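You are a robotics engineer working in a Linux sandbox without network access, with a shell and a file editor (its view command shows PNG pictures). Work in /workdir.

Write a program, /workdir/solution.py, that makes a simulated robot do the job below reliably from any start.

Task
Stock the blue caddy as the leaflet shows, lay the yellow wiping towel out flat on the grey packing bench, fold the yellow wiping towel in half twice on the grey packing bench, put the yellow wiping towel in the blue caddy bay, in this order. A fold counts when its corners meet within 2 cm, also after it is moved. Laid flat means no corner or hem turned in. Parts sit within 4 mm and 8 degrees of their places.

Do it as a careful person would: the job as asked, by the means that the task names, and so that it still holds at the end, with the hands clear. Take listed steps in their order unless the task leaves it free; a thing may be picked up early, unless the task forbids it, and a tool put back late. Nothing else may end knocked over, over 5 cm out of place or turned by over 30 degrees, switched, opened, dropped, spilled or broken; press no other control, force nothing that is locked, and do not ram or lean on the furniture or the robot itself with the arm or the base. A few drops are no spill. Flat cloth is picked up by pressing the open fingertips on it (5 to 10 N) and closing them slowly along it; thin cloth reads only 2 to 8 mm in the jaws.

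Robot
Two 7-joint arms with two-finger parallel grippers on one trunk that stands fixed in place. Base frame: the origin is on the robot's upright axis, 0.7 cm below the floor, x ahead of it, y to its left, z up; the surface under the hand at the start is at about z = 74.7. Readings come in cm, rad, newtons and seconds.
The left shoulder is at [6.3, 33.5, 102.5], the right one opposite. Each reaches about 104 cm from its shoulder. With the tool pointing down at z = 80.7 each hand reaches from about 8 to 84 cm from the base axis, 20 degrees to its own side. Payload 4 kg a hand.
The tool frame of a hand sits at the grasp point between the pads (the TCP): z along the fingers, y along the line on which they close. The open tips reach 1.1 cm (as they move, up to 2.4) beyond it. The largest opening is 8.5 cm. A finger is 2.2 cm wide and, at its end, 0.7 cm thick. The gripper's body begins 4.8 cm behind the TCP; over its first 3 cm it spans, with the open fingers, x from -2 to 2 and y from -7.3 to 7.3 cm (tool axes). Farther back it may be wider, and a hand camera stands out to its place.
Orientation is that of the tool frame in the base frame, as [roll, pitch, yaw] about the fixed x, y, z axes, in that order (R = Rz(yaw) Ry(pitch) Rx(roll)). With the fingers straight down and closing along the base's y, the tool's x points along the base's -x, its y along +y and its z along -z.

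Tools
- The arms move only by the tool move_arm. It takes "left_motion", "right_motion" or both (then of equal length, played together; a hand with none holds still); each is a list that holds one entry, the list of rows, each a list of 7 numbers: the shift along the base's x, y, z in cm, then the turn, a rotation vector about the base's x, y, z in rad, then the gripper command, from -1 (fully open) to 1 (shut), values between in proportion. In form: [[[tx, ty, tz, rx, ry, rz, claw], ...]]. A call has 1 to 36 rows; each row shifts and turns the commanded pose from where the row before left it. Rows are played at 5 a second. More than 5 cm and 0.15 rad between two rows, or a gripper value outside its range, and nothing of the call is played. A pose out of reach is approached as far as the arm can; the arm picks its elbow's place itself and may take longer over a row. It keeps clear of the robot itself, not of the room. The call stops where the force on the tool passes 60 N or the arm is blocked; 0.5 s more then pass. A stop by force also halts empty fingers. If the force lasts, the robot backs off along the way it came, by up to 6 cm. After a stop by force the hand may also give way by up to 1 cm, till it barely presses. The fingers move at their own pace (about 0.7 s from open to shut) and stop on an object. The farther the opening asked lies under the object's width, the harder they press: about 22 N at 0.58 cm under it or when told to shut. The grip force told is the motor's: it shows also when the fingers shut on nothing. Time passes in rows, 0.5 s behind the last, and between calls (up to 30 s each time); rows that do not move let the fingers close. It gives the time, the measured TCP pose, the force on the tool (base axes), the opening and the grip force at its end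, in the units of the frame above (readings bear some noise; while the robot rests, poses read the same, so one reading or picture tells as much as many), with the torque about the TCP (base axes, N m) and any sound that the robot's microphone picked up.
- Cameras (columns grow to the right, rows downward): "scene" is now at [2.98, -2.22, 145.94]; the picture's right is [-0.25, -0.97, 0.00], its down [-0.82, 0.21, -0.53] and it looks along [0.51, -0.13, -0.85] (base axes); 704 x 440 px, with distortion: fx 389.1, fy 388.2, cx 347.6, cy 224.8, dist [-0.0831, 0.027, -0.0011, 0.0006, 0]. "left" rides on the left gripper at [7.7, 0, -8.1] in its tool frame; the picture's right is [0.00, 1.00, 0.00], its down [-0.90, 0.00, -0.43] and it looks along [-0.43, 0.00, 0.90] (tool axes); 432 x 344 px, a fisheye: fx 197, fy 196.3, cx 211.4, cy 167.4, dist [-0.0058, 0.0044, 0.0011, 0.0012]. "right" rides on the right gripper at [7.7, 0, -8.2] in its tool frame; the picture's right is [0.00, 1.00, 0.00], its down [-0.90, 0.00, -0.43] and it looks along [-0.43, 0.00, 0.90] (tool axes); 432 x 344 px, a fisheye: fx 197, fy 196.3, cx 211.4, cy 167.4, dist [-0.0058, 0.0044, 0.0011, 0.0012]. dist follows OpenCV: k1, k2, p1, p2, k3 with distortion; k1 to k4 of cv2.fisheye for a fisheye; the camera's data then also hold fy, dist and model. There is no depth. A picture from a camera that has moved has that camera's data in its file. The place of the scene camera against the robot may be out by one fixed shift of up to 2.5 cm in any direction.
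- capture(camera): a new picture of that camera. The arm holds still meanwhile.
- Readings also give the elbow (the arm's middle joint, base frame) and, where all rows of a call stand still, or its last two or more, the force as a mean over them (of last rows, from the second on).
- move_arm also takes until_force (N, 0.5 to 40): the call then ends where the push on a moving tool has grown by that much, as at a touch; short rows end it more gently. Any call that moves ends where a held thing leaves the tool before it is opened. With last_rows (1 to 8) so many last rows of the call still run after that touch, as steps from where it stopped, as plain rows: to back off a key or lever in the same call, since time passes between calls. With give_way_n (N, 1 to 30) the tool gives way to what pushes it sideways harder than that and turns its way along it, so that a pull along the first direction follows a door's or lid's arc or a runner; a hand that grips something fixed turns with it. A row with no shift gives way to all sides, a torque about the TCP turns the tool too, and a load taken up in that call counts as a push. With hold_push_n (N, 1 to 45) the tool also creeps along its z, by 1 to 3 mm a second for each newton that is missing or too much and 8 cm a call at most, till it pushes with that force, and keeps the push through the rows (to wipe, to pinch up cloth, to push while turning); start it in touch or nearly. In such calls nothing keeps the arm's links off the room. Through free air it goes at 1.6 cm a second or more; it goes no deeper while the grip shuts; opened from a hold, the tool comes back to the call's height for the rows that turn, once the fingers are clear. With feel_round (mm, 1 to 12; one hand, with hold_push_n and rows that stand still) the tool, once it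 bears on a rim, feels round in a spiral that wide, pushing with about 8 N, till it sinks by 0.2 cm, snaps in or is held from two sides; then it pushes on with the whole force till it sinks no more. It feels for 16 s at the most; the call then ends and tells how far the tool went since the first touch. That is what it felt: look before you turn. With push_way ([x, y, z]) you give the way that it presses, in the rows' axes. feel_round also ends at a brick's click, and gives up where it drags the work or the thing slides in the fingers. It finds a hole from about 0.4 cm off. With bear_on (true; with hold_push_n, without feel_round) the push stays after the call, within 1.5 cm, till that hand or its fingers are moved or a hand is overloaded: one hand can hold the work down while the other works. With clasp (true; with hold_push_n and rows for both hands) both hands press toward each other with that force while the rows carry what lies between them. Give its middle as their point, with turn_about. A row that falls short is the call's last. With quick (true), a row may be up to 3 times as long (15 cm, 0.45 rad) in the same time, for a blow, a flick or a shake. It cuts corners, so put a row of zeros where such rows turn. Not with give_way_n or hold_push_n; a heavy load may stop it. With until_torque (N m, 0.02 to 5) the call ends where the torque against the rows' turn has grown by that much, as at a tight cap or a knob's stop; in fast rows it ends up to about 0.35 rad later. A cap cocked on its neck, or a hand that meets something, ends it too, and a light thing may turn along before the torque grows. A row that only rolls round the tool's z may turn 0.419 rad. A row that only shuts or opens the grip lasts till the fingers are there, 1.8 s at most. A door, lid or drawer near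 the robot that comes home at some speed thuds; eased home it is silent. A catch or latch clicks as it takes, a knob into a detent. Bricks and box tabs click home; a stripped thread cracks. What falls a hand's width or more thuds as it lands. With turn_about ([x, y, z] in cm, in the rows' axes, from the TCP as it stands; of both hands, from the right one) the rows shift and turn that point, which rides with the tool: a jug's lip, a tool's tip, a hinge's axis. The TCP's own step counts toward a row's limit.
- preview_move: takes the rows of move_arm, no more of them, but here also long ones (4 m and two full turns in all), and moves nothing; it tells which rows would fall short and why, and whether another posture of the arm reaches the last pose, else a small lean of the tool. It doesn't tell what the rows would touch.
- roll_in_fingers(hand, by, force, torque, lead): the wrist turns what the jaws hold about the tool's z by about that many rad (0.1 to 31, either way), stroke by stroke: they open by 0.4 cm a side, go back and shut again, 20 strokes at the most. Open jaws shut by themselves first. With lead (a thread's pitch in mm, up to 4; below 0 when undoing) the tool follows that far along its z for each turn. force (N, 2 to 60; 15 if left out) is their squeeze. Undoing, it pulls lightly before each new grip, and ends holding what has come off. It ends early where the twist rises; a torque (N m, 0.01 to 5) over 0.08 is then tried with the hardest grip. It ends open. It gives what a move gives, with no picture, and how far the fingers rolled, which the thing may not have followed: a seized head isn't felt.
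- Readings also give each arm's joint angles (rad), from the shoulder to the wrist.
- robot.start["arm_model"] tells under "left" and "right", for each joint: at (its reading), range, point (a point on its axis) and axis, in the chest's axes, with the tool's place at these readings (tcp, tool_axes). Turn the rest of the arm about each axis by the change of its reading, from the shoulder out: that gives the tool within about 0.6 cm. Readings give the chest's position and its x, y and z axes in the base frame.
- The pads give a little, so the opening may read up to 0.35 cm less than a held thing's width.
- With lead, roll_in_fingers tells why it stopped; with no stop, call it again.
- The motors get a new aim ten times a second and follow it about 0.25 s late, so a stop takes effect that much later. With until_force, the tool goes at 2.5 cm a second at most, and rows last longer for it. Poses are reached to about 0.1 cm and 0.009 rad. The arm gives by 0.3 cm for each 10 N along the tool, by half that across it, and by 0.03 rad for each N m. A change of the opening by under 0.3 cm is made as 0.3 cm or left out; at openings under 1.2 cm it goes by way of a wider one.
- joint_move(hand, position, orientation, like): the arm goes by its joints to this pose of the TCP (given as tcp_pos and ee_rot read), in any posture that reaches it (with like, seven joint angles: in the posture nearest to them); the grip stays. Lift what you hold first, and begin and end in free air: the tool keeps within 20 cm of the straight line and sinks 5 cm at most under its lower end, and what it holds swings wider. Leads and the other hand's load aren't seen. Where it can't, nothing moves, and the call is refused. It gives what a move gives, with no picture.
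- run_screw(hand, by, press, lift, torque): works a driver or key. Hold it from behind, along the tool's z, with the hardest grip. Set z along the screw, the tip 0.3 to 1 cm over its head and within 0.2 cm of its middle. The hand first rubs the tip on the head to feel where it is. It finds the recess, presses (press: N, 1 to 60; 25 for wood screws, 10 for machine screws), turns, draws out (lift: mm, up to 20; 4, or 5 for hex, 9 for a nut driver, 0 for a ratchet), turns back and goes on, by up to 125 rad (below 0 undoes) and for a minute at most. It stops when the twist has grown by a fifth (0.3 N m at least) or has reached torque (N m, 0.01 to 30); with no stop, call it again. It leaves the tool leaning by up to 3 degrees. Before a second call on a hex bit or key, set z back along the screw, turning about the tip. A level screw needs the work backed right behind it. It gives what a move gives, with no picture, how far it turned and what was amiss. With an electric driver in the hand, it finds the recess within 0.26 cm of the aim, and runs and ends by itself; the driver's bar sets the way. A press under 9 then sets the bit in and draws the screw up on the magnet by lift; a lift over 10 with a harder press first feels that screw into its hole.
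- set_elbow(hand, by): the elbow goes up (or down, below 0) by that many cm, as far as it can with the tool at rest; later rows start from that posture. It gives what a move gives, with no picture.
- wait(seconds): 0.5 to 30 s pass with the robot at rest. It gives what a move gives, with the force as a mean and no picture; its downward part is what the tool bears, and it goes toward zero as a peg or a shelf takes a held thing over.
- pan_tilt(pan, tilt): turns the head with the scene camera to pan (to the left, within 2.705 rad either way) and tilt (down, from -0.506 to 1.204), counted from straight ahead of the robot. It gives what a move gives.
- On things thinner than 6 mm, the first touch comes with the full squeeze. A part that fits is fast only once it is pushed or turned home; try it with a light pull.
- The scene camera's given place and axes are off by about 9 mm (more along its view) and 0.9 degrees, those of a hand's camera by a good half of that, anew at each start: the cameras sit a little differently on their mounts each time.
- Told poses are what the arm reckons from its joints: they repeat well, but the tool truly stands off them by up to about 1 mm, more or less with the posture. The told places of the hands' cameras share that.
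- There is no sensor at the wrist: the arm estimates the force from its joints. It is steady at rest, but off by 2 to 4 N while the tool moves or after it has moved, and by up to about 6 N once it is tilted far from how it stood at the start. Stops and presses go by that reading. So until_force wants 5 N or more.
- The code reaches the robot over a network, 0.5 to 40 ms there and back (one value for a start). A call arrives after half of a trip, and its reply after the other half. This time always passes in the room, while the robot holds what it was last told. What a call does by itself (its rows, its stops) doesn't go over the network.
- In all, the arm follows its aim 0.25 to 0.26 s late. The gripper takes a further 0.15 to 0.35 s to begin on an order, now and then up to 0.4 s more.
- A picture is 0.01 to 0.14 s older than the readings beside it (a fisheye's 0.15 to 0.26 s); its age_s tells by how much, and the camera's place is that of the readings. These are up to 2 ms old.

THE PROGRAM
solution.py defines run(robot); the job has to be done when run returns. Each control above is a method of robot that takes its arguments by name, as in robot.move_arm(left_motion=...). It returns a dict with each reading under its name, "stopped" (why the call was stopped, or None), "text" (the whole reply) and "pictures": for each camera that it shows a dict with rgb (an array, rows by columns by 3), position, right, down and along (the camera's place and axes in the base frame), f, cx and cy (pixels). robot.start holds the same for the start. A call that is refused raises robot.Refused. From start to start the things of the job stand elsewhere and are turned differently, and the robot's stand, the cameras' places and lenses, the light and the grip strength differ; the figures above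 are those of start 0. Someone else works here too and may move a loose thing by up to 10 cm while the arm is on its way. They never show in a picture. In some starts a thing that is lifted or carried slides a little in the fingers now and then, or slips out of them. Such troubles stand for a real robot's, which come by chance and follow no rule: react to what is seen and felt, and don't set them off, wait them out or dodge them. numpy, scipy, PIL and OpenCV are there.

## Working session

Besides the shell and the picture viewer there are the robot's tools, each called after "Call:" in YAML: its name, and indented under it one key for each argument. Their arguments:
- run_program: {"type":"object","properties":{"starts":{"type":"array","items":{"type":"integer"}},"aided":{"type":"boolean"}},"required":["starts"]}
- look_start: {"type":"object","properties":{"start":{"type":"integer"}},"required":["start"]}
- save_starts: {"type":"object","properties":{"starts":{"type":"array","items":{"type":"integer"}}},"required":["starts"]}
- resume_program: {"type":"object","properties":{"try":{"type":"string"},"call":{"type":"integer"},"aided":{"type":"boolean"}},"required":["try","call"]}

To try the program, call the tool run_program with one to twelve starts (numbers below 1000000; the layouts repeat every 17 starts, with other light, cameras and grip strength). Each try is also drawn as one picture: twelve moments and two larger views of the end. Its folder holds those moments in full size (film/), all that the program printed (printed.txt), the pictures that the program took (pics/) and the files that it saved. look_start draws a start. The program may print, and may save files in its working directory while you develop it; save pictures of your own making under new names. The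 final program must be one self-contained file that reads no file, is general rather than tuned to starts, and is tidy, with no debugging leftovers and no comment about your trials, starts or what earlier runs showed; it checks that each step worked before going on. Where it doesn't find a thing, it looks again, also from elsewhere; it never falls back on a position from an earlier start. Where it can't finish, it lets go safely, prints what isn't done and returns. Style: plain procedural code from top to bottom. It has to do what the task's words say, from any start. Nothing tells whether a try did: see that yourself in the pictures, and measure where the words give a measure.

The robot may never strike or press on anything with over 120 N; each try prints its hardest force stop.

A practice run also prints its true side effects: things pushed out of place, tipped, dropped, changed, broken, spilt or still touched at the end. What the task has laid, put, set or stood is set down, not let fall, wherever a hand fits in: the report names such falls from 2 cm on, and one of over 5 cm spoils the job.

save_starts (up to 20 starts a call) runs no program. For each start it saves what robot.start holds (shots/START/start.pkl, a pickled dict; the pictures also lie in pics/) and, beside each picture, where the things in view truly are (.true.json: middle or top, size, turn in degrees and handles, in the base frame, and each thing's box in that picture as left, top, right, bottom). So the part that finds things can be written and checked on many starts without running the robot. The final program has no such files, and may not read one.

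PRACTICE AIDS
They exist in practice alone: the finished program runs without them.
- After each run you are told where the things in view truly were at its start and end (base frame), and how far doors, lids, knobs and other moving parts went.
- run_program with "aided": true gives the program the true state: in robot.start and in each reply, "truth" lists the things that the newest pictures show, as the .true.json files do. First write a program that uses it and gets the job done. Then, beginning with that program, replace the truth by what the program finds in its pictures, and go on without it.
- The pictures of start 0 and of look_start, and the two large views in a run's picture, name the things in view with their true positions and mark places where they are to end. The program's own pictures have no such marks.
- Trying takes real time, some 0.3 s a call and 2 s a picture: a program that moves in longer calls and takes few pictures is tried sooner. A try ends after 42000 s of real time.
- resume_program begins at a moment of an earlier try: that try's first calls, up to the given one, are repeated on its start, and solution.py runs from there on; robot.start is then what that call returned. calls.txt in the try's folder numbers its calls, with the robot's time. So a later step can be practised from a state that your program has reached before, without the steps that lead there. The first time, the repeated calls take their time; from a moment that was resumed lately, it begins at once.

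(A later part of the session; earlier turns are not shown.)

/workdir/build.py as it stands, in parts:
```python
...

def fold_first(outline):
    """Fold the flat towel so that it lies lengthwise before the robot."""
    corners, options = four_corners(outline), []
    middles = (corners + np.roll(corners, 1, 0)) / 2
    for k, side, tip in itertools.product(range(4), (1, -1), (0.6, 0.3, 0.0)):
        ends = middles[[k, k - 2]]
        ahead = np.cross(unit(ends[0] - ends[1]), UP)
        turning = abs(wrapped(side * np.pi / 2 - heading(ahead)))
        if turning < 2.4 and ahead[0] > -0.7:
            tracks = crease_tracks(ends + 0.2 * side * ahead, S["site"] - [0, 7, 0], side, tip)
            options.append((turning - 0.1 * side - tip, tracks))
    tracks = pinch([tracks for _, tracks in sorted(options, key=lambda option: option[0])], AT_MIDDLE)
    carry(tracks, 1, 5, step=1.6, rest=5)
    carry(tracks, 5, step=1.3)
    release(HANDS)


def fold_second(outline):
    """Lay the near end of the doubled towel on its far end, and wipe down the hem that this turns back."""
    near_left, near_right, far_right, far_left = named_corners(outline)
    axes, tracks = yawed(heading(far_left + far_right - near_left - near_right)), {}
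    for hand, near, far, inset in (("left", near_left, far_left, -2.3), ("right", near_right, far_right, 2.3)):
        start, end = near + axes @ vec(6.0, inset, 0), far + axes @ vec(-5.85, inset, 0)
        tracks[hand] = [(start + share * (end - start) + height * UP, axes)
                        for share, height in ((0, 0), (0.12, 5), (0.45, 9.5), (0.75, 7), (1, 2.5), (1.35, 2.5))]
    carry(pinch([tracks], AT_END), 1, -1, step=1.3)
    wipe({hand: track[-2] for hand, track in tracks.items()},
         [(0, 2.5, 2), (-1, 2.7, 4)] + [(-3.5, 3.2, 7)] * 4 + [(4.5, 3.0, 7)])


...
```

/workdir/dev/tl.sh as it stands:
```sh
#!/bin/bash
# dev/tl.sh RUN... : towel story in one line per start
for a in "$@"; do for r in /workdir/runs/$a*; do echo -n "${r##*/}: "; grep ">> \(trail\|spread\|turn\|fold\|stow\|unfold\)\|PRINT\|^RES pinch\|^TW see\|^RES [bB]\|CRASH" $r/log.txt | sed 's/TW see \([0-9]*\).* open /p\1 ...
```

Call:
run_program:
  starts: [116,117,118,119,120,121,122,123,124,125,126,127]
  aided: true

```text
start 116: the program ran to its end; ended at 911 s after 425 calls; force stops 0; side effects: none; picture: runs/060_start116/film.png
truly, at the start (base frame, cm): soda wash bottle middle [59.4, 48.3, 79.5], turned 140.0 degrees; top-up water bottle middle [67.5, 47.2, 80.5], turned 36.0 degrees; terminal grease tub middle [42.8, 51.0, 76.9], turned -82.0 degrees; bulb hydrometer middle [43.9, 43.5, 81.4], turned -82.0 degrees; spare fuse tube middle [34.9, 49.9, 77.6], turned -82.0 degrees; plus post adapter middle [22.3, 47.8, 76.1], turned -115.0 degrees; minus post adapter middle [35.8, 55.2, 76.1], turned -167.0 degrees; terminal brush middle [21.5, 37.9, 78.0], turned 39.0 degrees; yellow wiping towel middle [47.0, -0.2, 75.6], its own corners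 [[45.9, -4.2, 74.0], [36.8, -0.4, 74.0], [42.4, 7.8, 76.0], [57.6, -10.7, 74.0]], 30% lying open; grey packing bench top [67.4, -8.6, 73.7], turned -82.0 degrees; blue caddy bay top [37.5, 24.7, 74.2], turned -82.0 degrees; supplies stand middle [39.4, 46.7, 74.7], turned -82.0 degrees; blue call-out caddy middle [42.9, 25.5, 75.5], turned -82.0 degrees; blue work t-shirt middle [52.2, -32.2, 77.8], its own corners (two of the hem, then the upper outer ends) [[54.6, -18.2, 73.9], [54.0, -32.0, 73.9], [43.4, -24.8, 74.0], [59.0, -24.3, 73.8]], the middle of its top edge [53.3, -46.1, 74.6], 13% lying open
truly, at the end (base frame, cm): soda wash bottle middle [56.4, 24.7, 80.0], turned 140.0 degrees; top-up water bottle middle [54.9, 34.9, 81.0], turned 36.0 degrees; terminal grease tub middle [57.1, 19.4, 76.9], turned -82.0 degrees; bulb hydrometer middle [55.7, 29.6, 81.4], turned -82.0 degrees; spare fuse tube middle [51.6, 18.7, 77.6], turned -82.0 degrees; plus post adapter middle [49.3, 34.0, 76.6], turned 110.0 degrees; minus post adapter middle [50.0, 29.2, 76.6], turned 148.0 degrees; terminal brush middle [50.7, 23.9, 78.5], turned -51.0 degrees; yellow wiping towel middle [37.0, 24.3, 75.5], its own corners [[45.2, 18.3, 74.5], [45.6, 16.8, 74.7], [45.1, 15.4, 74.9], [44.2, 15.4, 75.7]], 26% lying open; grey packing bench top [67.4, -8.6, 73.7], turned -82.0 degrees; blue caddy bay top [37.5, 24.7, 74.2], turned -82.0 degrees; blue work t-shirt middle [52.2, -32.2, 77.8], its own corners (two of the hem, then the upper outer ends) [[54.4, -18.2, 73.9], [54.0, -32.0, 73.9], [43.4, -24.8, 74.0], [59.0, -24.3, 73.8]], the middle of its top edge [53.3, -46.1, 74.6], 13% lying open; supplies stand middle [39.4, 46.7, 74.7], turned -82.0 degrees; blue call-out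 caddy middle [42.9, 25.5, 75.5], turned -82.0 degrees
The caddy is stocked, and the towel lies folded in its bay.

start 117: the program ran to its end; ended at 1488 s after 664 calls; force stops 0; side effects: none; picture: runs/060_start117/film.png
truly, at the start (base frame, cm): soda wash bottle middle [85.2, 36.8, 79.1], turned -5.0 degrees; top-up water bottle middle [67.6, 31.8, 80.6], turned -98.0 degrees; terminal grease tub middle [60.7, 40.4, 76.6], turned -98.0 degrees; bulb hydrometer middle [59.7, 32.8, 81.1], turned -98.0 degrees; spare fuse tube middle [42.2, 47.7, 76.7], turned 99.0 degrees; plus post adapter middle [80.2, 39.4, 75.8], turned 145.0 degrees; minus post adapter middle [38.2, 40.3, 75.8], turned 12.0 degrees; terminal brush middle [37.7, 33.4, 77.7], turned -98.0 degrees; yellow wiping towel middle [50.9, -10.1, 75.3], its own corners [[48.7, -13.6, 73.7], [41.0, -7.5, 73.7], [48.6, -1.1, 75.6], [58.2, -23.0, 73.7]], 30% lying open; grey packing bench top [68.2, -23.6, 73.4], turned -98.0 degrees; blue caddy bay top [48.5, 16.5, 73.9], turned -98.0 degrees; supplies stand middle [56.2, 37.1, 74.3], turned -98.0 degrees; blue call-out caddy middle [53.9, 15.8, 75.2], turned -98.0 degrees; blue work t-shirt middle [47.2, -42.3, 77.5], its own corners (two of the hem, then the upper outer ends) [[53.3, -29.5, 73.5], [49.0, -42.6, 73.5], [40.7, -32.8, 73.6], [55.9, -36.5, 73.5]], the middle of its top edge [44.5, -56.0, 74.3], 13% lying open
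truly, at the end (base frame, cm): soda wash bottle middle [66.5, 11.4, 79.6], turned 25.0 degrees; top-up water bottle middle [67.9, 21.5, 80.6], turned -97.0 degrees; terminal grease tub middle [65.9, 6.1, 76.6], turned -106.0 degrees; bulb hydrometer middle [67.2, 16.2, 81.1], turned -98.0 degrees; spare fuse tube middle [60.3, 6.9, 77.2], turned 84.0 degrees; plus post adapter middle [62.5, 22.4, 76.3], turned -132.0 degrees; minus post adapter middle [61.8, 17.3, 76.3], turned -33.0 degrees; terminal brush middle [60.9, 12.1, 78.2], turned -97.0 degrees; yellow wiping towel middle [48.7, 16.3, 75.1], its own corners [[54.8, 6.0, 74.7], [55.4, 7.5, 75.2], [55.4, 7.9, 75.8], [54.1, 6.9, 74.2]], 27% lying open; grey packing bench top [68.2, -23.6, 73.4], turned -98.0 degrees; blue caddy bay top [48.5, 16.5, 73.9], turned -98.0 degrees; blue work t-shirt middle [47.1, -42.3, 77.5], its own corners (two of the hem, then the upper outer ends) [[52.7, -29.5, 73.5], [49.0, -42.6, 73.5], [40.7, -32.8, 73.6], [55.9, -36.5, 73.5]], the middle of its top edge [44.5, -56.0, 74.3], 13% lying open; supplies stand middle [56.2, 37.1, 74.3], turned -98.0 degrees; blue call-out caddy middle [53.9, 15.8, 75.2], turned -98.0 degrees
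plus adapter: the fingers lost their hold; looking again
towel: it does not lie evenly folded in the bay; beginning anew
The caddy is stocked, and the towel lies folded in its bay.

start 118: the program ran to its end; ended at 1556 s after 683 calls; force stops 0; side effects: none; picture: runs/060_start118/film.png
truly, at the start (base frame, cm): soda wash bottle middle [81.4, 35.7, 80.1], turned -110.0 degrees; top-up water bottle middle [61.7, 39.7, 81.6], turned -89.0 degrees; terminal grease tub middle [53.6, 47.2, 77.5], turned -89.0 degrees; bulb hydrometer middle [53.7, 39.6, 82.0], turned -89.0 degrees; spare fuse tube middle [31.7, 38.8, 77.7], turned 103.0 degrees; plus post adapter middle [45.7, 39.5, 77.2], turned -89.0 degrees; minus post adapter middle [35.4, 51.6, 76.7], turned 9.0 degrees; terminal brush middle [62.2, 46.8, 79.1], turned 139.0 degrees; yellow wiping towel middle [51.3, -4.2, 76.2], its own corners [[49.7, -8.0, 74.6], [41.2, -3.1, 74.6], [47.7, 4.4, 76.6], [60.5, -15.9, 74.6]], 30% lying open; grey packing bench top [70.4, -15.1, 74.3], turned -89.0 degrees; blue caddy bay top [45.0, 21.8, 74.8], turned -89.0 degrees; supplies stand middle [49.7, 43.3, 75.3], turned -89.0 degrees; blue call-out caddy middle [50.5, 21.8, 76.1], turned -89.0 degrees; blue work t-shirt middle [52.3, -36.6, 78.4], its own corners (two of the hem, then the upper outer ends) [[56.5, -23.0, 74.5], [54.2, -36.6, 74.5], [44.6, -28.1, 74.6], [60.1, -29.6, 74.4]], the middle of its top edge [51.7, -50.6, 75.2], 13% lying open
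truly, at the end (base frame, cm): soda wash bottle middle [63.6, 19.4, 80.6], turned -65.0 degrees; top-up water bottle middle [63.6, 29.6, 81.6], turned -89.0 degrees; terminal grease tub middle [63.8, 14.0, 77.5], turned -89.0 degrees; bulb hydrometer middle [63.6, 24.3, 82.0], turned -90.0 degrees; spare fuse tube middle [58.2, 14.0, 78.2], turned 103.0 degrees; plus post adapter middle [57.9, 29.5, 77.2], turned -89.0 degrees; minus post adapter middle [58.0, 24.5, 77.2], turned -35.0 degrees; terminal brush middle [58.2, 19.2, 79.1], turned 139.0 degrees; yellow wiping towel middle [45.8, 19.6, 76.0], its own corners [[53.6, 12.1, 77.3], [53.0, 12.3, 75.1], [53.5, 11.5, 75.6], [52.8, 11.4, 78.3]], 26% lying open; grey packing bench top [70.4, -15.1, 74.3], turned -89.0 degrees; blue caddy bay top [45.0, 21.8, 74.8], turned -89.0 degrees; blue work t-shirt middle [52.3, -36.6, 78.4], its own corners (two of the hem, then the upper outer ends) [[55.4, -22.8, 74.5], [54.2, -36.6, 74.5], [44.5, -28.1, 74.4], [60.1, -29.6, 74.4]], the middle of its top edge [51.7, -50.6, 75.2], 13% lying open; supplies stand middle [49.7, 43.3, 75.3], turned -89.0 degrees; blue call-out caddy middle [50.5, 21.8, 76.1], turned -89.0 degrees
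towel: its second fold is not even; beginning anew
The caddy is stocked, and the towel lies folded in its bay.

start 119: the program ran to its end; ended at 861 s after 407 calls; force stops 0; side effects: none; picture: runs/060_start119/film.png
truly, at the start (base frame, cm): soda wash bottle middle [64.7, 42.7, 80.5], turned -95.0 degrees; top-up water bottle middle [63.9, 35.1, 81.5], turned -95.0 degrees; terminal grease tub middle [56.7, 43.4, 77.5], turned -95.0 degrees; bulb hydrometer middle [34.7, 41.7, 81.5], turned 45.0 degrees; spare fuse tube middle [71.1, 35.2, 77.6], turned 46.0 degrees; plus post adapter middle [72.3, 40.0, 76.7], turned 159.0 degrees; minus post adapter middle [34.4, 47.9, 76.7], turned 95.0 degrees; terminal brush middle [77.8, 42.0, 78.6], turned -149.0 degrees; yellow wiping towel middle [48.9, -7.4, 76.2], its own corners [[46.9, -11.0, 74.6], [39.0, -5.2, 74.6], [46.3, 1.5, 76.5], [56.8, -20.0, 74.6]], 30% lying open; grey packing bench top [66.8, -20.2, 74.3], turned -95.0 degrees; blue caddy bay top [45.4, 19.1, 74.8], turned -95.0 degrees; supplies stand middle [52.4, 40.0, 75.2], turned -95.0 degrees; blue call-out caddy middle [50.9, 18.6, 76.1], turned -95.0 degrees; blue work t-shirt middle [46.6, -39.7, 78.4], its own corners (two of the hem, then the upper outer ends) [[52.2, -26.7, 74.4], [48.4, -39.9, 74.4], [39.7, -30.5, 74.5], [55.0, -33.5, 74.4]], the middle of its top edge [44.4, -53.5, 75.2], 13% lying open
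truly, at the end (base frame, cm): soda wash bottle middle [63.8, 14.6, 80.5], turned -95.0 degrees; top-up water bottle middle [64.6, 24.8, 81.5], turned -95.0 degrees; terminal grease tub middle [63.4, 9.4, 77.5], turned -92.0 degrees; bulb hydrometer middle [64.1, 19.6, 82.0], turned 45.0 degrees; spare fuse tube middle [57.7, 10.1, 78.1], turned 46.0 degrees; plus post adapter middle [59.2, 25.4, 77.2], turned 114.0 degrees; minus post adapter middle [58.7, 20.5, 77.2], turned 35.0 degrees; terminal brush middle [58.2, 15.1, 79.1], turned -149.0 degrees; yellow wiping towel middle [45.3, 19.2, 76.0], its own corners [[51.3, 10.7, 75.1], [51.7, 9.7, 75.6], [51.5, 9.3, 76.2], [51.3, 10.1, 76.8]], 26% lying open; grey packing bench top [66.8, -20.2, 74.3], turned -95.0 degrees; blue caddy bay top [45.4, 19.1, 74.8], turned -95.0 degrees; blue work t-shirt middle [46.6, -39.7, 78.4], its own corners (two of the hem, then the upper outer ends) [[52.0, -26.7, 74.4], [48.4, -39.9, 74.4], [39.7, -30.5, 74.5], [55.0, -33.5, 74.4]], the middle of its top edge [44.4, -53.5, 75.2], 13% lying open; supplies stand middle [52.4, 40.0, 75.2], turned -95.0 degrees; blue call-out caddy middle [50.9, 18.6, 76.1], turned -95.0 degrees
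The caddy is stocked, and the towel lies folded in its bay.

start 120: the program ran to its end; ended at 1084 s after 577 calls; force stops 0; side effects: none; picture: runs/060_start120/film.png
truly, at the start (base frame, cm): soda wash bottle middle [85.7, 31.0, 80.6], turned -1.0 degrees; top-up water bottle middle [69.7, 30.8, 82.1], turned -95.0 degrees; terminal grease tub middle [78.9, 34.8, 77.5], turned -80.0 degrees; bulb hydrometer middle [61.7, 31.5, 82.5], turned -95.0 degrees; spare fuse tube middle [41.2, 39.7, 78.2], turned 42.0 degrees; plus post adapter middle [53.7, 32.2, 77.7], turned -95.0 degrees; minus post adapter middle [69.3, 38.4, 77.7], turned 116.0 degrees; terminal brush middle [38.5, 31.1, 79.1], turned 28.0 degrees; yellow wiping towel middle [55.1, -11.8, 76.8], its own corners [[53.1, -15.4, 75.1], [45.1, -9.7, 75.1], [52.3, -3.0, 77.1], [63.1, -24.4, 75.1]], 30% lying open; grey packing bench top [73.1, -24.5, 74.8], turned -95.0 degrees; blue caddy bay top [51.3, 14.6, 75.3], turned -95.0 degrees; supplies stand middle [58.0, 35.6, 75.8], turned -95.0 degrees; blue call-out caddy middle [56.7, 14.2, 76.6], turned -95.0 degrees; blue work t-shirt middle [53.0, -44.2, 79.0], its own corners (two of the hem, then the upper outer ends) [[58.5, -31.1, 75.0], [54.8, -44.4, 75.0], [46.1, -35.0, 75.1], [61.4, -37.9, 74.9]], the middle of its top edge [50.9, -58.0, 75.7], 13% lying open
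truly, at the end (base frame, cm): soda wash bottle middle [69.6, 10.3, 81.1], turned 11.0 degrees; top-up water bottle middle [70.4, 20.5, 82.1], turned -94.0 degrees; terminal grease tub middle [69.2, 5.2, 78.0], turned -80.0 degrees; bulb hydrometer middle [70.2, 15.3, 82.5], turned -86.0 degrees; spare fuse tube middle [52.6, 12.8, 78.7], turned -57.0 degrees; plus post adapter middle [65.0, 21.1, 77.7], turned -94.0 degrees; minus post adapter middle [64.5, 16.0, 77.7], turned 116.0 degrees; terminal brush middle [38.5, 31.1, 79.1], turned 28.0 degrees; yellow wiping towel middle [55.1, -11.8, 76.8], its own corners [[53.1, -15.4, 75.1], [45.1, -9.7, 75.1], [52.3, -3.0, 77.1], [63.1, -24.4, 75.1]], 30% lying open; grey packing bench top [73.1, -24.5, 74.8], turned -95.0 degrees; blue caddy bay top [51.3, 14.6, 75.3], turned -95.0 degrees; blue work t-shirt middle [53.0, -44.2, 79.0], its own corners (two of the hem, then the upper outer ends) [[58.5, -31.1, 75.0], [54.8, -44.4, 75.0], [46.1, -35.0, 75.1], [61.4, -37.9, 74.9]], the middle of its top edge [50.9, -58.0, 75.7], 13% lying open; supplies stand middle [58.0, 35.6, 75.8], turned -95.0 degrees; blue call-out caddy middle [56.7, 14.2, 76.6], turned -95.0 degrees
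fuse tube: the fingers lost their hold; looking again
Stopped, as the fuse tube could not be brought into its hole.  Not done: stocking the fuse tube, stocking the brush, folding and stowing the towel.

start 121: the program ran to its end; ended at 1187 s after 555 calls; force stops 0; side effects: none; picture: runs/060_start121/film.png
truly, at the start (base frame, cm): soda wash bottle middle [63.9, 44.8, 80.3], turned -100.0 degrees; top-up water bottle middle [83.6, 45.8, 80.8], turned -147.0 degrees; terminal grease tub middle [56.0, 52.5, 77.2], turned -88.0 degrees; bulb hydrometer middle [82.7, 53.8, 81.2], turned -138.0 degrees; spare fuse tube middle [34.0, 48.8, 77.4], turned 151.0 degrees; plus post adapter middle [48.2, 44.7, 76.9], turned -88.0 degrees; minus post adapter middle [33.2, 55.5, 76.4], turned 107.0 degrees; terminal brush middle [40.3, 44.5, 78.8], turned -88.0 degrees; yellow wiping towel middle [54.6, 1.2, 75.9], its own corners [[53.0, -2.7, 74.3], [44.5, 2.1, 74.3], [50.9, 9.6, 76.2], [64.0, -10.4, 74.3]], 30% lying open; grey packing bench top [73.9, -9.4, 74.0], turned -88.0 degrees; blue caddy bay top [47.8, 27.0, 74.5], turned -88.0 degrees; supplies stand middle [52.1, 48.6, 75.0], turned -88.0 degrees; blue call-out caddy middle [53.3, 27.1, 75.8], turned -88.0 degrees
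truly, at the end (base frame, cm): soda wash bottle middle [66.5, 24.8, 80.3], turned -100.0 degrees; top-up water bottle middle [66.3, 35.0, 81.3], turned 58.0 degrees; terminal grease tub middle [66.6, 19.6, 77.2], turned -99.0 degrees; bulb hydrometer middle [66.5, 29.6, 81.7], turned -138.0 degrees; spare fuse tube middle [61.2, 19.5, 77.9], turned 150.0 degrees; plus post adapter middle [60.7, 30.0, 76.9], turned -148.0 degrees; minus post adapter middle [60.6, 35.0, 76.9], turned 90.0 degrees; terminal brush middle [61.0, 24.7, 78.8], turned -88.0 degrees; yellow wiping towel middle [47.3, 26.8, 75.7], its own corners [[54.6, 19.4, 74.8], [54.7, 18.1, 75.2], [54.2, 16.8, 75.8], [53.7, 17.7, 76.5]], 26% lying open; grey packing bench top [73.9, -9.4, 74.0], turned -88.0 degrees; blue caddy bay top [47.8, 27.0, 74.5], turned -88.0 degrees; supplies stand middle [52.1, 48.6, 75.0], turned -88.0 degrees; blue call-out caddy middle [53.3, 27.1, 75.8], turned -88.0 degrees; blue work t-shirt middle [56.2, -31.2, 78.1], its own corners (two of the hem, then the upper outer ends) [[59.7, -17.4, 74.2], [58.0, -31.2, 74.1], [48.3, -22.9, 74.2], [63.8, -24.1, 74.1]], the middle of its top edge [55.8, -45.2, 74.9], 13% lying open
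water bottle: the fingers lost their hold; looking again
minus adapter: the fingers lost their hold; looking again
The caddy is stocked, and the towel lies folded in its bay.

start 122: the program ran to its end; ended at 1657 s after 664 calls; force stops 0; side effects: none; picture: runs/060_start122/film.png
truly, at the start (base frame, cm): soda wash bottle middle [68.0, 30.7, 80.1], turned -103.0 degrees; top-up water bottle middle [66.4, 23.3, 81.1], turned -103.0 degrees; terminal grease tub middle [60.2, 32.5, 77.0], turned -103.0 degrees; bulb hydrometer middle [84.1, 19.1, 81.0], turned -19.0 degrees; spare fuse tube middle [52.4, 34.3, 77.7], turned -103.0 degrees; plus post adapter middle [38.4, 35.1, 76.2], turned 122.0 degrees; minus post adapter middle [66.2, 36.5, 76.2], turned -153.0 degrees; terminal brush middle [43.0, 28.6, 78.6], turned -103.0 degrees; yellow wiping towel middle [46.0, -16.9, 75.8], its own corners [[43.5, -20.2, 74.1], [36.4, -13.5, 74.1], [44.5, -7.8, 76.1], [52.2, -30.4, 74.1]], 30% lying open; grey packing bench top [62.1, -31.9, 73.8], turned -103.0 degrees; blue caddy bay top [45.9, 9.8, 74.3], turned -103.0 degrees; supplies stand middle [55.5, 29.7, 74.8], turned -103.0 degrees; blue call-out caddy middle [51.3, 8.6, 75.6], turned -103.0 degrees; blue work t-shirt middle [39.5, -48.7, 78.0], its own corners (two of the hem, then the upper outer ends) [[46.7, -36.4, 74.0], [41.2, -49.1, 74.0], [33.9, -38.6, 74.1], [48.7, -43.6, 73.9]], the middle of its top edge [35.6, -62.1, 74.7], 13% lying open
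truly, at the end (base frame, cm): soda wash bottle middle [63.6, 3.4, 80.1], turned -103.0 degrees; top-up water bottle middle [65.9, 13.5, 81.1], turned -102.0 degrees; terminal grease tub middle [62.5, -1.7, 77.0], turned -158.0 degrees; bulb hydrometer middle [64.7, 8.2, 81.5], turned -19.0 degrees; spare fuse tube middle [57.1, -0.5, 77.7], turned -102.0 degrees; plus post adapter middle [60.4, 14.6, 76.7], turned 123.0 degrees; minus post adapter middle [59.3, 9.9, 76.7], turned 169.0 degrees; terminal brush middle [58.2, 4.6, 78.6], turned -96.0 degrees; yellow wiping towel middle [55.3, -19.8, 75.1], its own corners [[45.0, -32.2, 74.7], [42.7, -30.7, 74.2], [54.5, -3.7, 74.8], [59.9, -4.6, 76.9]], 40% lying open; grey packing bench top [62.1, -31.9, 73.8], turned -103.0 degrees; blue caddy bay top [46.0, 10.0, 74.3], turned -102.0 degrees; supplies stand middle [55.5, 29.7, 74.8], turned -103.0 degrees; blue work t-shirt middle [39.5, -48.7, 78.0], its own corners (two of the hem, then the upper outer ends) [[48.2, -37.4, 75.1], [41.2, -49.1, 74.0], [33.9, -38.6, 74.0], [48.7, -43.6, 73.9]], the middle of its top edge [35.6, -62.1, 74.7], 13% lying open; blue call-out caddy middle [51.3, 8.9, 75.6], turned -102.0 degrees
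towel: it does not lie evenly folded in the bay; beginning anew
towel: the towel is no longer where it was; looking again
towel: the towel is no longer where it was; looking again
towel: the towel is no longer where it was; looking again
towel: the towel is no longer where it was; looking again
towel: the towel is no longer where it was; looking again
towel: the towel is no longer where it was; looking again
towel: the towel is no longer where it was; looking again
towel: the towel is no longer where it was; looking again
towel: the towel is no longer where it was; looking again
towel: the towel is no longer where it was; looking again
towel: the towel is no longer where it was; looking again
towel: the towel is no longer where it was; looking again
towel: the towel is no longer where it was; looking again
Stopped, as the towel does not come to lie flat.  Not done: folding and stowing the towel.

start 123: the program ran to its end; ended at 962 s after 454 calls; force stops 0; side effects: none; picture: runs/060_start123/film.png
truly, at the start (base frame, cm): soda wash bottle middle [62.4, 48.5, 80.5], turned -87.0 degrees; top-up water bottle middle [62.8, 40.9, 81.5], turned -87.0 degrees; terminal grease tub middle [54.4, 48.0, 77.4], turned -87.0 degrees; bulb hydrometer middle [54.8, 40.4, 81.9], turned -87.0 degrees; spare fuse tube middle [46.4, 47.6, 78.1], turned -87.0 degrees; plus post adapter middle [73.7, 35.5, 76.6], turned 34.0 degrees; minus post adapter middle [31.5, 40.0, 76.6], turned 2.0 degrees; terminal brush middle [38.8, 39.5, 79.0], turned -87.0 degrees; yellow wiping towel middle [54.7, -3.1, 76.1], its own corners [[53.2, -7.1, 74.5], [44.5, -2.6, 74.5], [50.6, 5.2, 76.5], [64.5, -14.3, 74.5]], 30% lying open; grey packing bench top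 [74.4, -12.9, 74.2], turned -86.0 degrees; blue caddy bay top [46.8, 22.4, 74.7], turned -86.0 degrees; supplies stand middle [50.6, 44.0, 75.2], turned -87.0 degrees; blue call-out caddy middle [52.3, 22.8, 76.0], turned -86.0 degrees
truly, at the end (base frame, cm): soda wash bottle middle [65.7, 21.0, 80.5], turned -87.0 degrees; top-up water bottle middle [64.9, 31.3, 81.5], turned -87.0 degrees; terminal grease tub middle [65.9, 15.7, 77.4], turned -97.0 degrees; bulb hydrometer middle [65.3, 26.0, 81.9], turned -87.0 degrees; spare fuse tube middle [60.4, 15.6, 78.1], turned -87.0 degrees; plus post adapter middle [59.2, 30.9, 77.1], turned -12.0 degrees; minus post adapter middle [59.7, 26.0, 77.1], turned -102.0 degrees; terminal brush middle [59.9, 20.5, 79.0], turned -87.0 degrees; yellow wiping towel middle [46.8, 22.4, 75.9], its own corners [[54.5, 15.2, 75.0], [55.1, 14.9, 75.6], [55.5, 14.6, 76.2], [54.8, 15.0, 76.8]], 26% lying open; grey packing bench top [74.4, -12.9, 74.2], turned -86.0 degrees; blue caddy bay top [46.8, 22.4, 74.7], turned -86.0 degrees; supplies stand middle [50.6, 44.0, 75.2], turned -87.0 degrees; blue work t-shirt middle [57.6, -35.5, 78.3], its own corners (two of the hem, then the upper outer ends) [[60.8, -21.7, 74.4], [59.5, -35.4, 74.4], [49.4, -27.5, 74.4], [65.0, -28.0, 74.3]], the middle of its top edge [57.8, -49.4, 75.1], 13% lying open; blue call-out caddy middle [52.3, 22.8, 76.0], turned -86.0 degrees
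plus adapter: the fingers lost their hold; looking again
The caddy is stocked, and the towel lies folded in its bay.

start 124: the program ran to its end; ended at 383 s after 185 calls; force stops 0; side effects: none; picture: runs/060_start124/film.png
truly, at the start (base frame, cm): soda wash bottle middle [75.1, 48.1, 78.8], turned -31.0 degrees; top-up water bottle middle [63.2, 50.7, 80.3], turned -77.0 degrees; terminal grease tub middle [53.7, 56.3, 76.2], turned -77.0 degrees; bulb hydrometer middle [70.4, 63.5, 80.2], turned 100.0 degrees; spare fuse tube middle [34.7, 43.6, 76.4], turned -173.0 degrees; plus post adapter middle [47.6, 47.1, 75.9], turned -77.0 degrees; minus post adapter middle [38.1, 52.7, 75.9], turned -77.0 degrees; terminal brush middle [32.7, 51.7, 77.3], turned -46.0 degrees; yellow wiping towel middle [62.3, 5.6, 74.9], its own corners [[61.5, 1.5, 73.3], [52.2, 4.5, 73.3], [57.0, 13.2, 75.3], [73.8, -3.9, 73.3]], 30% lying open; grey packing bench top [83.3, -1.0, 73.0], turned -77.0 degrees; blue caddy bay top [50.6, 29.6, 73.5], turned -77.0 degrees; supplies stand middle [50.6, 51.7, 74.0], turned -77.0 degrees; blue call-out caddy middle [55.9, 30.8, 74.8], turned -77.0 degrees
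truly, at the end (base frame, cm): soda wash bottle middle [75.1, 48.1, 78.8], turned -31.0 degrees; top-up water bottle middle [66.2, 43.0, 78.9], turned 13.0 degrees; terminal grease tub middle [53.7, 56.3, 76.2], turned -77.0 degrees; bulb hydrometer middle [68.6, 35.3, 80.8], turned 91.0 degrees; spare fuse tube middle [34.7, 43.6, 76.4], turned -173.0 degrees; plus post adapter middle [47.6, 47.1, 75.9], turned -77.0 degrees; minus post adapter middle [38.1, 52.7, 75.9], turned -77.0 degrees; terminal brush middle [32.7, 51.7, 77.3], turned -46.0 degrees; yellow wiping towel middle [62.3, 5.6, 74.9], its own corners [[61.5, 1.5, 73.3], [52.2, 4.5, 73.3], [57.0, 13.2, 75.3], [73.8, -3.9, 73.3]], 30% lying open; grey packing bench top [83.3, -1.0, 73.0], turned -77.0 degrees; blue caddy bay top [50.6, 29.6, 73.5], turned -77.0 degrees; supplies stand middle [50.6, 51.7, 74.0], turned -77.0 degrees; blue call-out caddy middle [55.9, 30.8, 74.8], turned -77.0 degrees; blue work t-shirt middle [70.2, -25.9, 77.1], its own corners (two of the hem, then the upper outer ends) [[71.4, -11.7, 73.2], [72.0, -25.5, 73.2], [60.8, -19.2, 73.3], [76.3, -17.3, 73.1]], the middle of its top edge [72.5, -39.6, 73.9], 13% lying open
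water bottle: the fingers lost their hold; looking again
water bottle: the water bottle is not to be seen; looking again
water bottle: the water bottle is not to be seen; looking again
water bottle: the water bottle is not to be seen; looking again
Stopped, as the water bottle is not to be seen.  Not done: stocking the water bottle, stocking the grease tub, stocking the soda bottle, stocking the minus adapter, stocking the plus adapter, stocking the fuse tube, stocking the brush, folding and stowing the towel.

start 125: the program ran to its end; ended at 888 s after 406 calls; force stops 0; side effects: none; picture: runs/060_start125/film.png
truly, at the start (base frame, cm): soda wash bottle middle [54.9, 60.2, 80.9], turned -82.0 degrees; top-up water bottle middle [56.0, 52.7, 81.9], turned -82.0 degrees; terminal grease tub middle [73.5, 63.9, 77.4], turned -81.0 degrees; bulb hydrometer middle [47.4, 60.3, 82.4], turned -15.0 degrees; spare fuse tube middle [69.9, 46.6, 78.0], turned -4.0 degrees; plus post adapter middle [40.1, 50.4, 77.6], turned -82.0 degrees; minus post adapter middle [25.4, 52.8, 77.1], turned 109.0 degrees; terminal brush middle [26.8, 45.8, 79.0], turned 154.0 degrees; yellow wiping towel middle [51.2, 7.9, 76.6], its own corners [[50.0, 3.8, 74.9], [41.0, 7.7, 74.9], [46.6, 15.9, 76.9], [61.8, -2.6, 74.9]], 30% lying open; grey packing bench top [71.6, -0.5, 74.7], turned -82.0 degrees; blue caddy bay top [41.7, 32.8, 75.2], turned -82.0 degrees; supplies stand middle [43.5, 54.7, 75.6], turned -82.0 degrees; blue call-out caddy middle [47.0, 33.5, 76.5], turned -82.0 degrees; blue work t-shirt middle [56.3, -24.2, 78.8], its own corners (two of the hem, then the upper outer ends) [[58.8, -10.2, 74.8], [58.1, -24.0, 74.8], [47.6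, -16.8, 74.9], [63.1, -16.2, 74.8]], the middle of its top edge [57.4, -38.1, 75.6], 13% lying open
truly, at the end (base frame, cm): soda wash bottle middle [60.5, 32.6, 80.9], turned -82.0 degrees; top-up water bottle middle [59.0, 42.9, 81.9], turned -82.0 degrees; terminal grease tub middle [61.1, 27.4, 77.9], turned -71.0 degrees; bulb hydrometer middle [59.7, 37.6, 82.4], turned -15.0 degrees; spare fuse tube middle [55.7, 26.8, 78.5], turned -4.0 degrees; plus post adapter middle [53.4, 42.1, 77.6], turned -82.0 degrees; minus post adapter middle [54.2, 37.1, 77.6], turned 33.0 degrees; terminal brush middle [54.9, 31.9, 79.5], turned 154.0 degrees; yellow wiping towel middle [41.5, 33.2, 76.3], its own corners [[49.7, 26.4, 75.4], [50.2, 26.1, 76.0], [50.2, 25.4, 76.6], [50.2, 26.6, 77.3]], 26% lying open; grey packing bench top [71.6, -0.5, 74.7], turned -82.0 degrees; blue caddy bay top [41.7, 32.8, 75.2], turned -82.0 degrees; supplies stand middle [43.5, 54.7, 75.6], turned -82.0 degrees; blue call-out caddy middle [47.0, 33.5, 76.5], turned -82.0 degrees; blue work t-shirt middle [56.3, -24.2, 78.8], its own corners (two of the hem, then the upper outer ends) [[58.6, -10.2, 74.8], [58.1, -24.0, 74.8], [47.6, -16.8, 74.9], [63.1, -16.2, 74.8]], the middle of its top edge [57.4, -38.1, 75.6], 13% lying open
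The caddy is stocked, and the towel lies folded in its bay.

start 126: the program ran to its end; ended at 1057 s after 467 calls; force stops 0; side effects: none; picture: runs/060_start126/film.png
truly, at the start (base frame, cm): soda wash bottle middle [60.0, 38.9, 79.5], turned -93.0 degrees; top-up water bottle middle [59.6, 31.3, 80.5], turned -93.0 degrees; terminal grease tub middle [76.1, 28.0, 75.9], turned -142.0 degrees; bulb hydrometer middle [52.5, 40.3, 80.9], turned -109.0 degrees; spare fuse tube middle [30.1, 39.0, 76.6], turned 70.0 degrees; plus post adapter middle [48.0, 44.7, 75.6], turned 176.0 degrees; minus post adapter middle [37.6, 44.8, 75.6], turned 48.0 degrees; terminal brush middle [35.6, 32.7, 78.0], turned -93.0 degrees; yellow wiping towel middle [46.1, -11.7, 75.2], its own corners [[44.2, -15.4, 73.5], [36.1, -9.9, 73.5], [43.2, -2.9, 75.5], [54.5, -24.0, 73.5]], 30% lying open; grey packing bench top [64.5, -23.9, 73.2], turned -93.0 degrees; blue caddy bay top [41.7, 14.6, 73.7], turned -93.0 degrees; supplies stand middle [47.8, 35.8, 74.2], turned -93.0 degrees; blue call-out caddy middle [47.1, 14.3, 75.0], turned -93.0 degrees; call-out leaflet middle [96.9, 20.5, 86.5], turned -93.0 degrees
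truly, at the end (base frame, cm): soda wash bottle middle [60.1, 10.9, 79.5], turned -90.0 degrees; top-up water bottle middle [60.6, 21.0, 80.5], turned -90.0 degrees; terminal grease tub middle [59.9, 5.5, 76.4], turned -127.0 degrees; bulb hydrometer middle [60.5, 15.8, 80.9], turned -109.0 degrees; spare fuse tube middle [54.2, 6.0, 77.1], turned 69.0 degrees; plus post adapter middle [55.1, 21.3, 76.1], turned 116.0 degrees; minus post adapter middle [54.8, 16.4, 76.1], turned -12.0 degrees; terminal brush middle [54.5, 11.1, 78.0], turned -93.0 degrees; yellow wiping towel middle [41.0, 14.5, 75.1], its own corners [[47.3, 5.2, 75.2], [46.8, 5.5, 74.6], [46.7, 6.0, 74.0], [46.8, 6.3, 75.8]], 25% lying open; grey packing bench top [64.5, -23.9, 73.2], turned -93.0 degrees; blue caddy bay top [41.7, 14.6, 73.7], turned -93.0 degrees; blue work t-shirt middle [44.9, -44.1, 77.3], its own corners (two of the hem, then the upper outer ends) [[49.5, -30.4, 73.4], [46.7, -44.3, 73.4], [37.7, -35.1, 73.4], [53.1, -37.6, 73.3]], the middle of its top edge [43.3, -58.0, 74.1], 13% lying open; supplies stand middle [47.8, 35.8, 74.2], turned -93.0 degrees; blue call-out caddy middle [47.1, 14.3, 75.0], turned -93.0 degrees
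grease tub: the grease tub is not where it was; looking again
The caddy is stocked, and the towel lies folded in its bay.

start 127: the program ran to its end; ended at 871 s after 402 calls; force stops 0; side effects: none; picture: runs/060_start127/film.png
truly, at the start (base frame, cm): soda wash bottle middle [63.9, 48.8, 81.1], turned -86.0 degrees; top-up water bottle middle [64.4, 41.2, 82.1], turned -86.0 degrees; terminal grease tub middle [80.9, 45.9, 77.5], turned 164.0 degrees; bulb hydrometer middle [55.9, 46.9, 82.5], turned -62.0 degrees; spare fuse tube middle [55.7, 53.1, 78.2], turned -132.0 degrees; plus post adapter middle [35.9, 35.6, 77.2], turned -1.0 degrees; minus post adapter middle [72.6, 45.9, 77.2], turned -85.0 degrees; terminal brush middle [34.4, 47.5, 79.1], turned 51.0 degrees; yellow wiping towel middle [56.2, -3.1, 76.7], its own corners [[54.8, -7.0, 75.1], [46.0, -2.5, 75.1], [52.2, 5.2, 77.1], [66.0, -14.4, 75.1]], 30% lying open; grey packing bench top [75.9, -13.0, 74.8], turned -86.0 degrees; blue caddy bay top [48.6, 22.4, 75.3], turned -86.0 degrees; supplies stand middle [52.2, 44.2, 75.8], turned -86.0 degrees; blue call-out caddy middle [54.0, 22.8, 76.6], turned -86.0 degrees
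truly, at the end (base frame, cm): soda wash bottle middle [67.3, 21.0, 81.1], turned -86.0 degrees; top-up water bottle middle [66.7, 31.2, 82.1], turned -87.0 degrees; terminal grease tub middle [67.6, 15.7, 78.0], turned 172.0 degrees; bulb hydrometer middle [67.0, 25.8, 82.5], turned -64.0 degrees; spare fuse tube middle [62.2, 15.5, 78.7], turned 169.0 degrees; plus post adapter middle [61.2, 30.8, 77.7], turned -1.0 degrees; minus post adapter middle [61.4, 25.8, 77.7], turned -86.0 degrees; terminal brush middle [61.8, 20.7, 79.6], turned 36.0 degrees; yellow wiping towel middle [47.6, 22.8, 76.6], its own corners [[54.9, 14.9, 75.6], [55.2, 14.3, 76.2], [54.8, 13.8, 76.7], [54.2, 15.2, 77.3]], 26% lying open; grey packing bench top [75.9, -13.0, 74.8], turned -86.0 degrees; blue caddy bay top [48.6, 22.4, 75.3], turned -86.0 degrees; supplies stand middle [52.2, 44.2, 75.8], turned -86.0 degrees; blue call-out caddy middle [54.0, 22.8, 76.6], turned -86.0 degrees; blue work t-shirt middle [58.9, -35.5, 78.9], its own corners (two of the hem, then the upper outer ends) [[62.1, -21.7, 75.0], [60.7, -35.4, 75.0], [50.7, -27.4, 75.0], [66.3, -28.1, 74.9]], the middle of its top edge [58.9, -49.5, 75.7], 13% lying open
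The caddy is stocked, and the towel lies folded in its bay.
```

```bash
cd /workdir; W=1500 dev/tl.sh 060 | sed 's/spread@[0-9]*|trail@[0-9]*|/T /g; s/fold_first/F1/g; s/fold_second/F2/g; s/The caddy is st.*//; s/is no longer where it was/MOVED/g' | grep -v '^$'
```

```text
060_start116: p72=.30|T r .40|p75=.42|l .76|p77=.45|l .44|p79=.70|spread@281|l .44 r .44|p82=.98|F1@309|l .40 r .40|p85=.52|F2@330|l 1.08 r .92|p88=.27|b89 est1.7 x(.4 1.0 -.3) y(.7 .4 -.6) GAP 1.6|stow@355|l .80|p92=.26|B93 est1.6 x(.3 .7 -.7) y(.7 .3 -.1) GAP 1.5|p95=.26|B96 est1.5 x(1.3 2.6 2.1) y(.2 -.4 -1.1) GAP 2.6|p98=.26|B99 est0.8 x(1.5 2.9 2.7) y(.2 -.5 -1.4) GAP 3.1|
060_start117: plus adapter: the fingers lost their hold|p100=.30|T r .75|p103=.43|l .69|p105=.44|l .45|p107=.66|spread@364|l .48 r .60|p110=.98|F1@392|l .63 r .63|p113=.53|F2@413|l 1.11 r 1.05|p116=.27|b117 est1.4 x(.1 .2 -1.0) y(.4 .5 .3) GAP 1.3|stow@438|l .87|p120=.26|: it does not lie evenly folded in the bay; beginning anew|unfold@461|turn_over@461|l .84|p123=.40|spread@482|l .75 r .45|p126=.98|F1@512|l .69 r .69|p129=.51|F2@533|l 1.41 r .87|p132=.27|b133 est1.5 x(.3 .1 -1.0) y(.5 .7 -.0) GAP 1.5|stow@558|l .81|p136=.28|B137 est4.9 x(.4 -2.0 -4.5) y(.8 1.3 1.5) GAP 5.0|p139=.27|B140 est2.3 x(.5 -1.1 -1.8) y(.8 1.2 1.2) GAP 2.3|p142=.27|B143 est2.3 x(.6 -1.0 -1.6) y(.8 1.3 1.2) GAP 2.2|p145=.27|B146 est2.0 x(.6 -.9 -1.2) y(.8 1.2 .9) GAP 1.8|p148=.27|B149 est2.0 x(.8 -.8 -1.2) y(.8 1.2 1.2) GAP 2.0|
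060_start118: p72=.30|T r .71|p75=.51|l .43|p77=.61|l .43|p79=.78|spread@282|l .43 r .64|p82=.98|F1@310|l .43 r .43|p85=.52|F2@331|l .97 r 1.12|p88=.28|b89 est3.3 x(.3 .8 -1.5) y(.6 .5 -.4) GAP 2.5|p91=.27|b92 est3.2 x(.4 1.0 -1.3) y(.6 .3 -.2) GAP 2.4|p94=.27|b95 est3.1 x(.4 1.0 -1.1) y(.5 .2 -.2) GAP 2.1|: its second fold is not even; beginning anew|unfold@394|turn_over@394|l .41|p98=.32|spread@412|l 1.04 r .88|p101=.55|trail@454|r .69|p104=.50|l .43|p106=.58|l .71|p108=.98|F1@510|l .48 r .48|p111=.52|F2@531|l .92 r .88|p114=.27|b115 est2.2 x(.4 1.0 -1.0) y(.5 .3 -.4) GAP 2.1|p117=.27|b118 est1.9 x(.4 1.1 -.8) y(.5 .3 -.2) GAP 2.0|p120=.27|b121 est1.9 x(.4 1.1 -.7) y(.5 .3 -.1) GAP 1.8|stow@596|l .56|p124=.26|B125 est3.8 x(.1 .3 -3.3) y(.7 .8 .9) GAP 3.6|p127=.26|B128 est2.8 x(.2 .5 -2.3) y(.7 .7 .8) GAP 2.8|p130=.26|B131 est2.5 x(.3 .7 -1.7) y(.8 .7 1.4) GAP 2.5|p133=.26|B134 est0.9 x(.8 .9 .2) y(.5 -.2 .6) GAP 1.1|
060_start119: p72=.30|T r .41|p75=.47|l .84|p77=.55|l .43|p79=.70|spread@284|l .43 r .49|p82=.98|F1@312|l .43 r .41|p85=.52|F2@333|l 1.07 r .84|p88=.27|b89 est1.1 x(.3 .3 -.5) y(.6 .8 .5) GAP .9|stow@358|l .87|p92=.26|B93 est1.5 x(.0 .3 -1.2) y(.7 .7 .5) GAP 1.5|p95=.26|B96 est0.8 x(1.0 1.4 .6) y(.5 .3 .1) GAP 1.4|
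060_start120: fuse tube: the fingers lost their hold|Stopped, as the fuse tube could not be brought into its hole. Not done: stocking the fuse tube, stocking the brush, folding and stowing the towel.|
060_start121: water bottle: the fingers lost their hold|minus adapter: the fingers lost their hold|p122=.30|T r .79|p125=.36|l 1.24|p127=.48|l .40|p129=.69|spread@432|l .40 r .49|p132=.97|F1@460|l .43 r .43|p135=.52|F2@481|l 1.21 r 1.28|p138=.27|b139 est1.6 x(.2 .4 -.6) y(.6 .7 -.3) GAP 1.4|stow@506|l .88|p142=.26|B143 est1.6 x(.3 .8 -.7) y(.5 .4 -.1) GAP 1.6|p145=.26|B146 est1.0 x(1.3 2.6 1.7) y(.1 -.5 -1.0) GAP 2.6|
060_start122: p72=.30|T r .39|p75=.34|l .47|p77=.57|l .43|p79=.72|spread@276|l .43 r .43|p82=.98|F1@304|l .43 r .59|p85=.52|F2@325|l 1.01 r .90|p88=.26|b89 est1.9 x(.5 1.0 -.8) y(.5 .0 -.2) GAP 1.8|p91=.27|b92 est1.6 x(.5 1.1 -.5) y(.4 -.2 -.5) GAP 1.6|stow@369|l .97|p95=.26|B96 est1.9 x(.4 1.0 -.9) y(.6 .0 -.2) GAP 1.9|p98=.26|B99 est1.8 x(.7 1.8 .5) y(.6 -.4 -.4) GAP 1.9|p101=.26|B102 est2.0 x(.8 2.4 1.7) y(.5 -.5 -1.1) GAP 2.4|p104=.26|B105 est2.1 x(.8 2.3 1.9) y(.5 -.6 -1.2) GAP 2.4|p107=.26|B108 est2.0 x(1.1 2.4 2.4) y(.4 -.6 -1.4) GAP 2.8|: it does not lie evenly folded in the bay; beginning anew|unfold@470|turn_over@470|l .86|p111=.42|spread@492|l .86 r 1.05|p114=.40|trail@524|: MOVED|p117=.40|T : MOVED|p120=.40|T : MOVED|p123=.40|T : MOVED|p126=.40|T : MOVED|p129=.40|T : MOVED|p132=.40|T : MOVED|p135=.40|T : MOVED|p138=.40|T : MOVED|p141=.40|T : MOVED|p144=.40|T : MOVED|p147=.40|T : MOVED|p150=.40|T : MOVED|Stopped, as does not come to lie flat. Not done: folding and 
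060_start123: plus adapter: the fingers lost their hold|p88=.30|T r .48|p91=.37|l .41|p93=.58|l .41|p95=.79|spread@335|l .41 r .55|p98=.98|F1@363|l .44 r .44|p101=.52|F2@384|l .85 r 1.07|p104=.27|b105 est1.8 x(.3 .5 -.9) y(.7 1.3 .7) GAP 1.5|stow@409|l .89|p108=.26|B109 est1.8 x(.3 .5 -1.2) y(.7 1.2 .6) GAP 1.7|p111=.26|B112 est0.8 x(.3 .7 .2) y(.6 1.0 .3) GAP 1.2|
060_start124: water bottle: the fingers lost their hold|water bottle: the water bottle is not to be seen|water bottle: the water bottle is not to be seen|water bottle: the water bottle is not to be seen|Stopped, as the water bottle is not to be seen. Not done: stocking the water bottle, stocking the grease tub, stocking the soda bottle, stocking the minus adapter, stocking the plus adapter, stocking the fuse tube, stocking the brush, folding and stowing the towel.|
060_start125: p74=.30|T r .73|p77=.43|l .45|p79=.55|l .45|p81=.70|spread@287|l .45 r .45|p84=.98|F1@315|l .45 r .45|p87=.51|F2@336|l 1.19 r 1.05|p90=.26|b91 est1.6 x(.4 .8 -.4) y(.5 .6 -.1) GAP 1.4|stow@361|l .91|p94=.26|B95 est1.8 x(.3 .9 -.9) y(.5 .4 .0) GAP 1.8|p97=.26|B98 est1.1 x(.4 1.1 -.1) y(.5 .4 .5) GAP 1.2|
060_start126: grease tub: the grease tub is not where it was|p84=.30|T r .77|p87=.40|l .64|p89=.47|l .51|p91=.96|spread@319|l .64 r .64|p94=.96|spread@347|l .48 r .45|p97=1.00|F1@376|l .48 r .51|p100=.51|F2@397|l 1.36 r .96|p103=.28|b104 est1.5 x(.4 .3 -.9) y(.2 1.1 -.2) GAP 1.8|stow@422|l .83|p107=.26|B108 est1.8 x(.3 .4 -1.3) y(.2 .7 .1) GAP 1.8|p110=.25|B111 est1.1 x(.5 .8 -.3) y(.1 .6 .1) GAP 1.2|
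060_start127: p72=.30|T r .59|p75=.37|l .87|p77=.47|l .43|p79=.73|spread@283|l .43 r .43|p82=.98|F1@311|l .43 r .40|p85=.52|F2@332|l 1.33 r 1.08|p88=.27|b89 est1.4 x(.6 .7 -.4) y(.5 .6 -.1) GAP 1.3|stow@357|l .93|p92=.26|B93 est1.8 x(.6 .8 -.7) y(.3 -.1 -.7) GAP 1.7|p95=.26|B96 est0.0 x(.6 1.1 -.3) y(.3 -.2 -.7) GAP 1.5|
```

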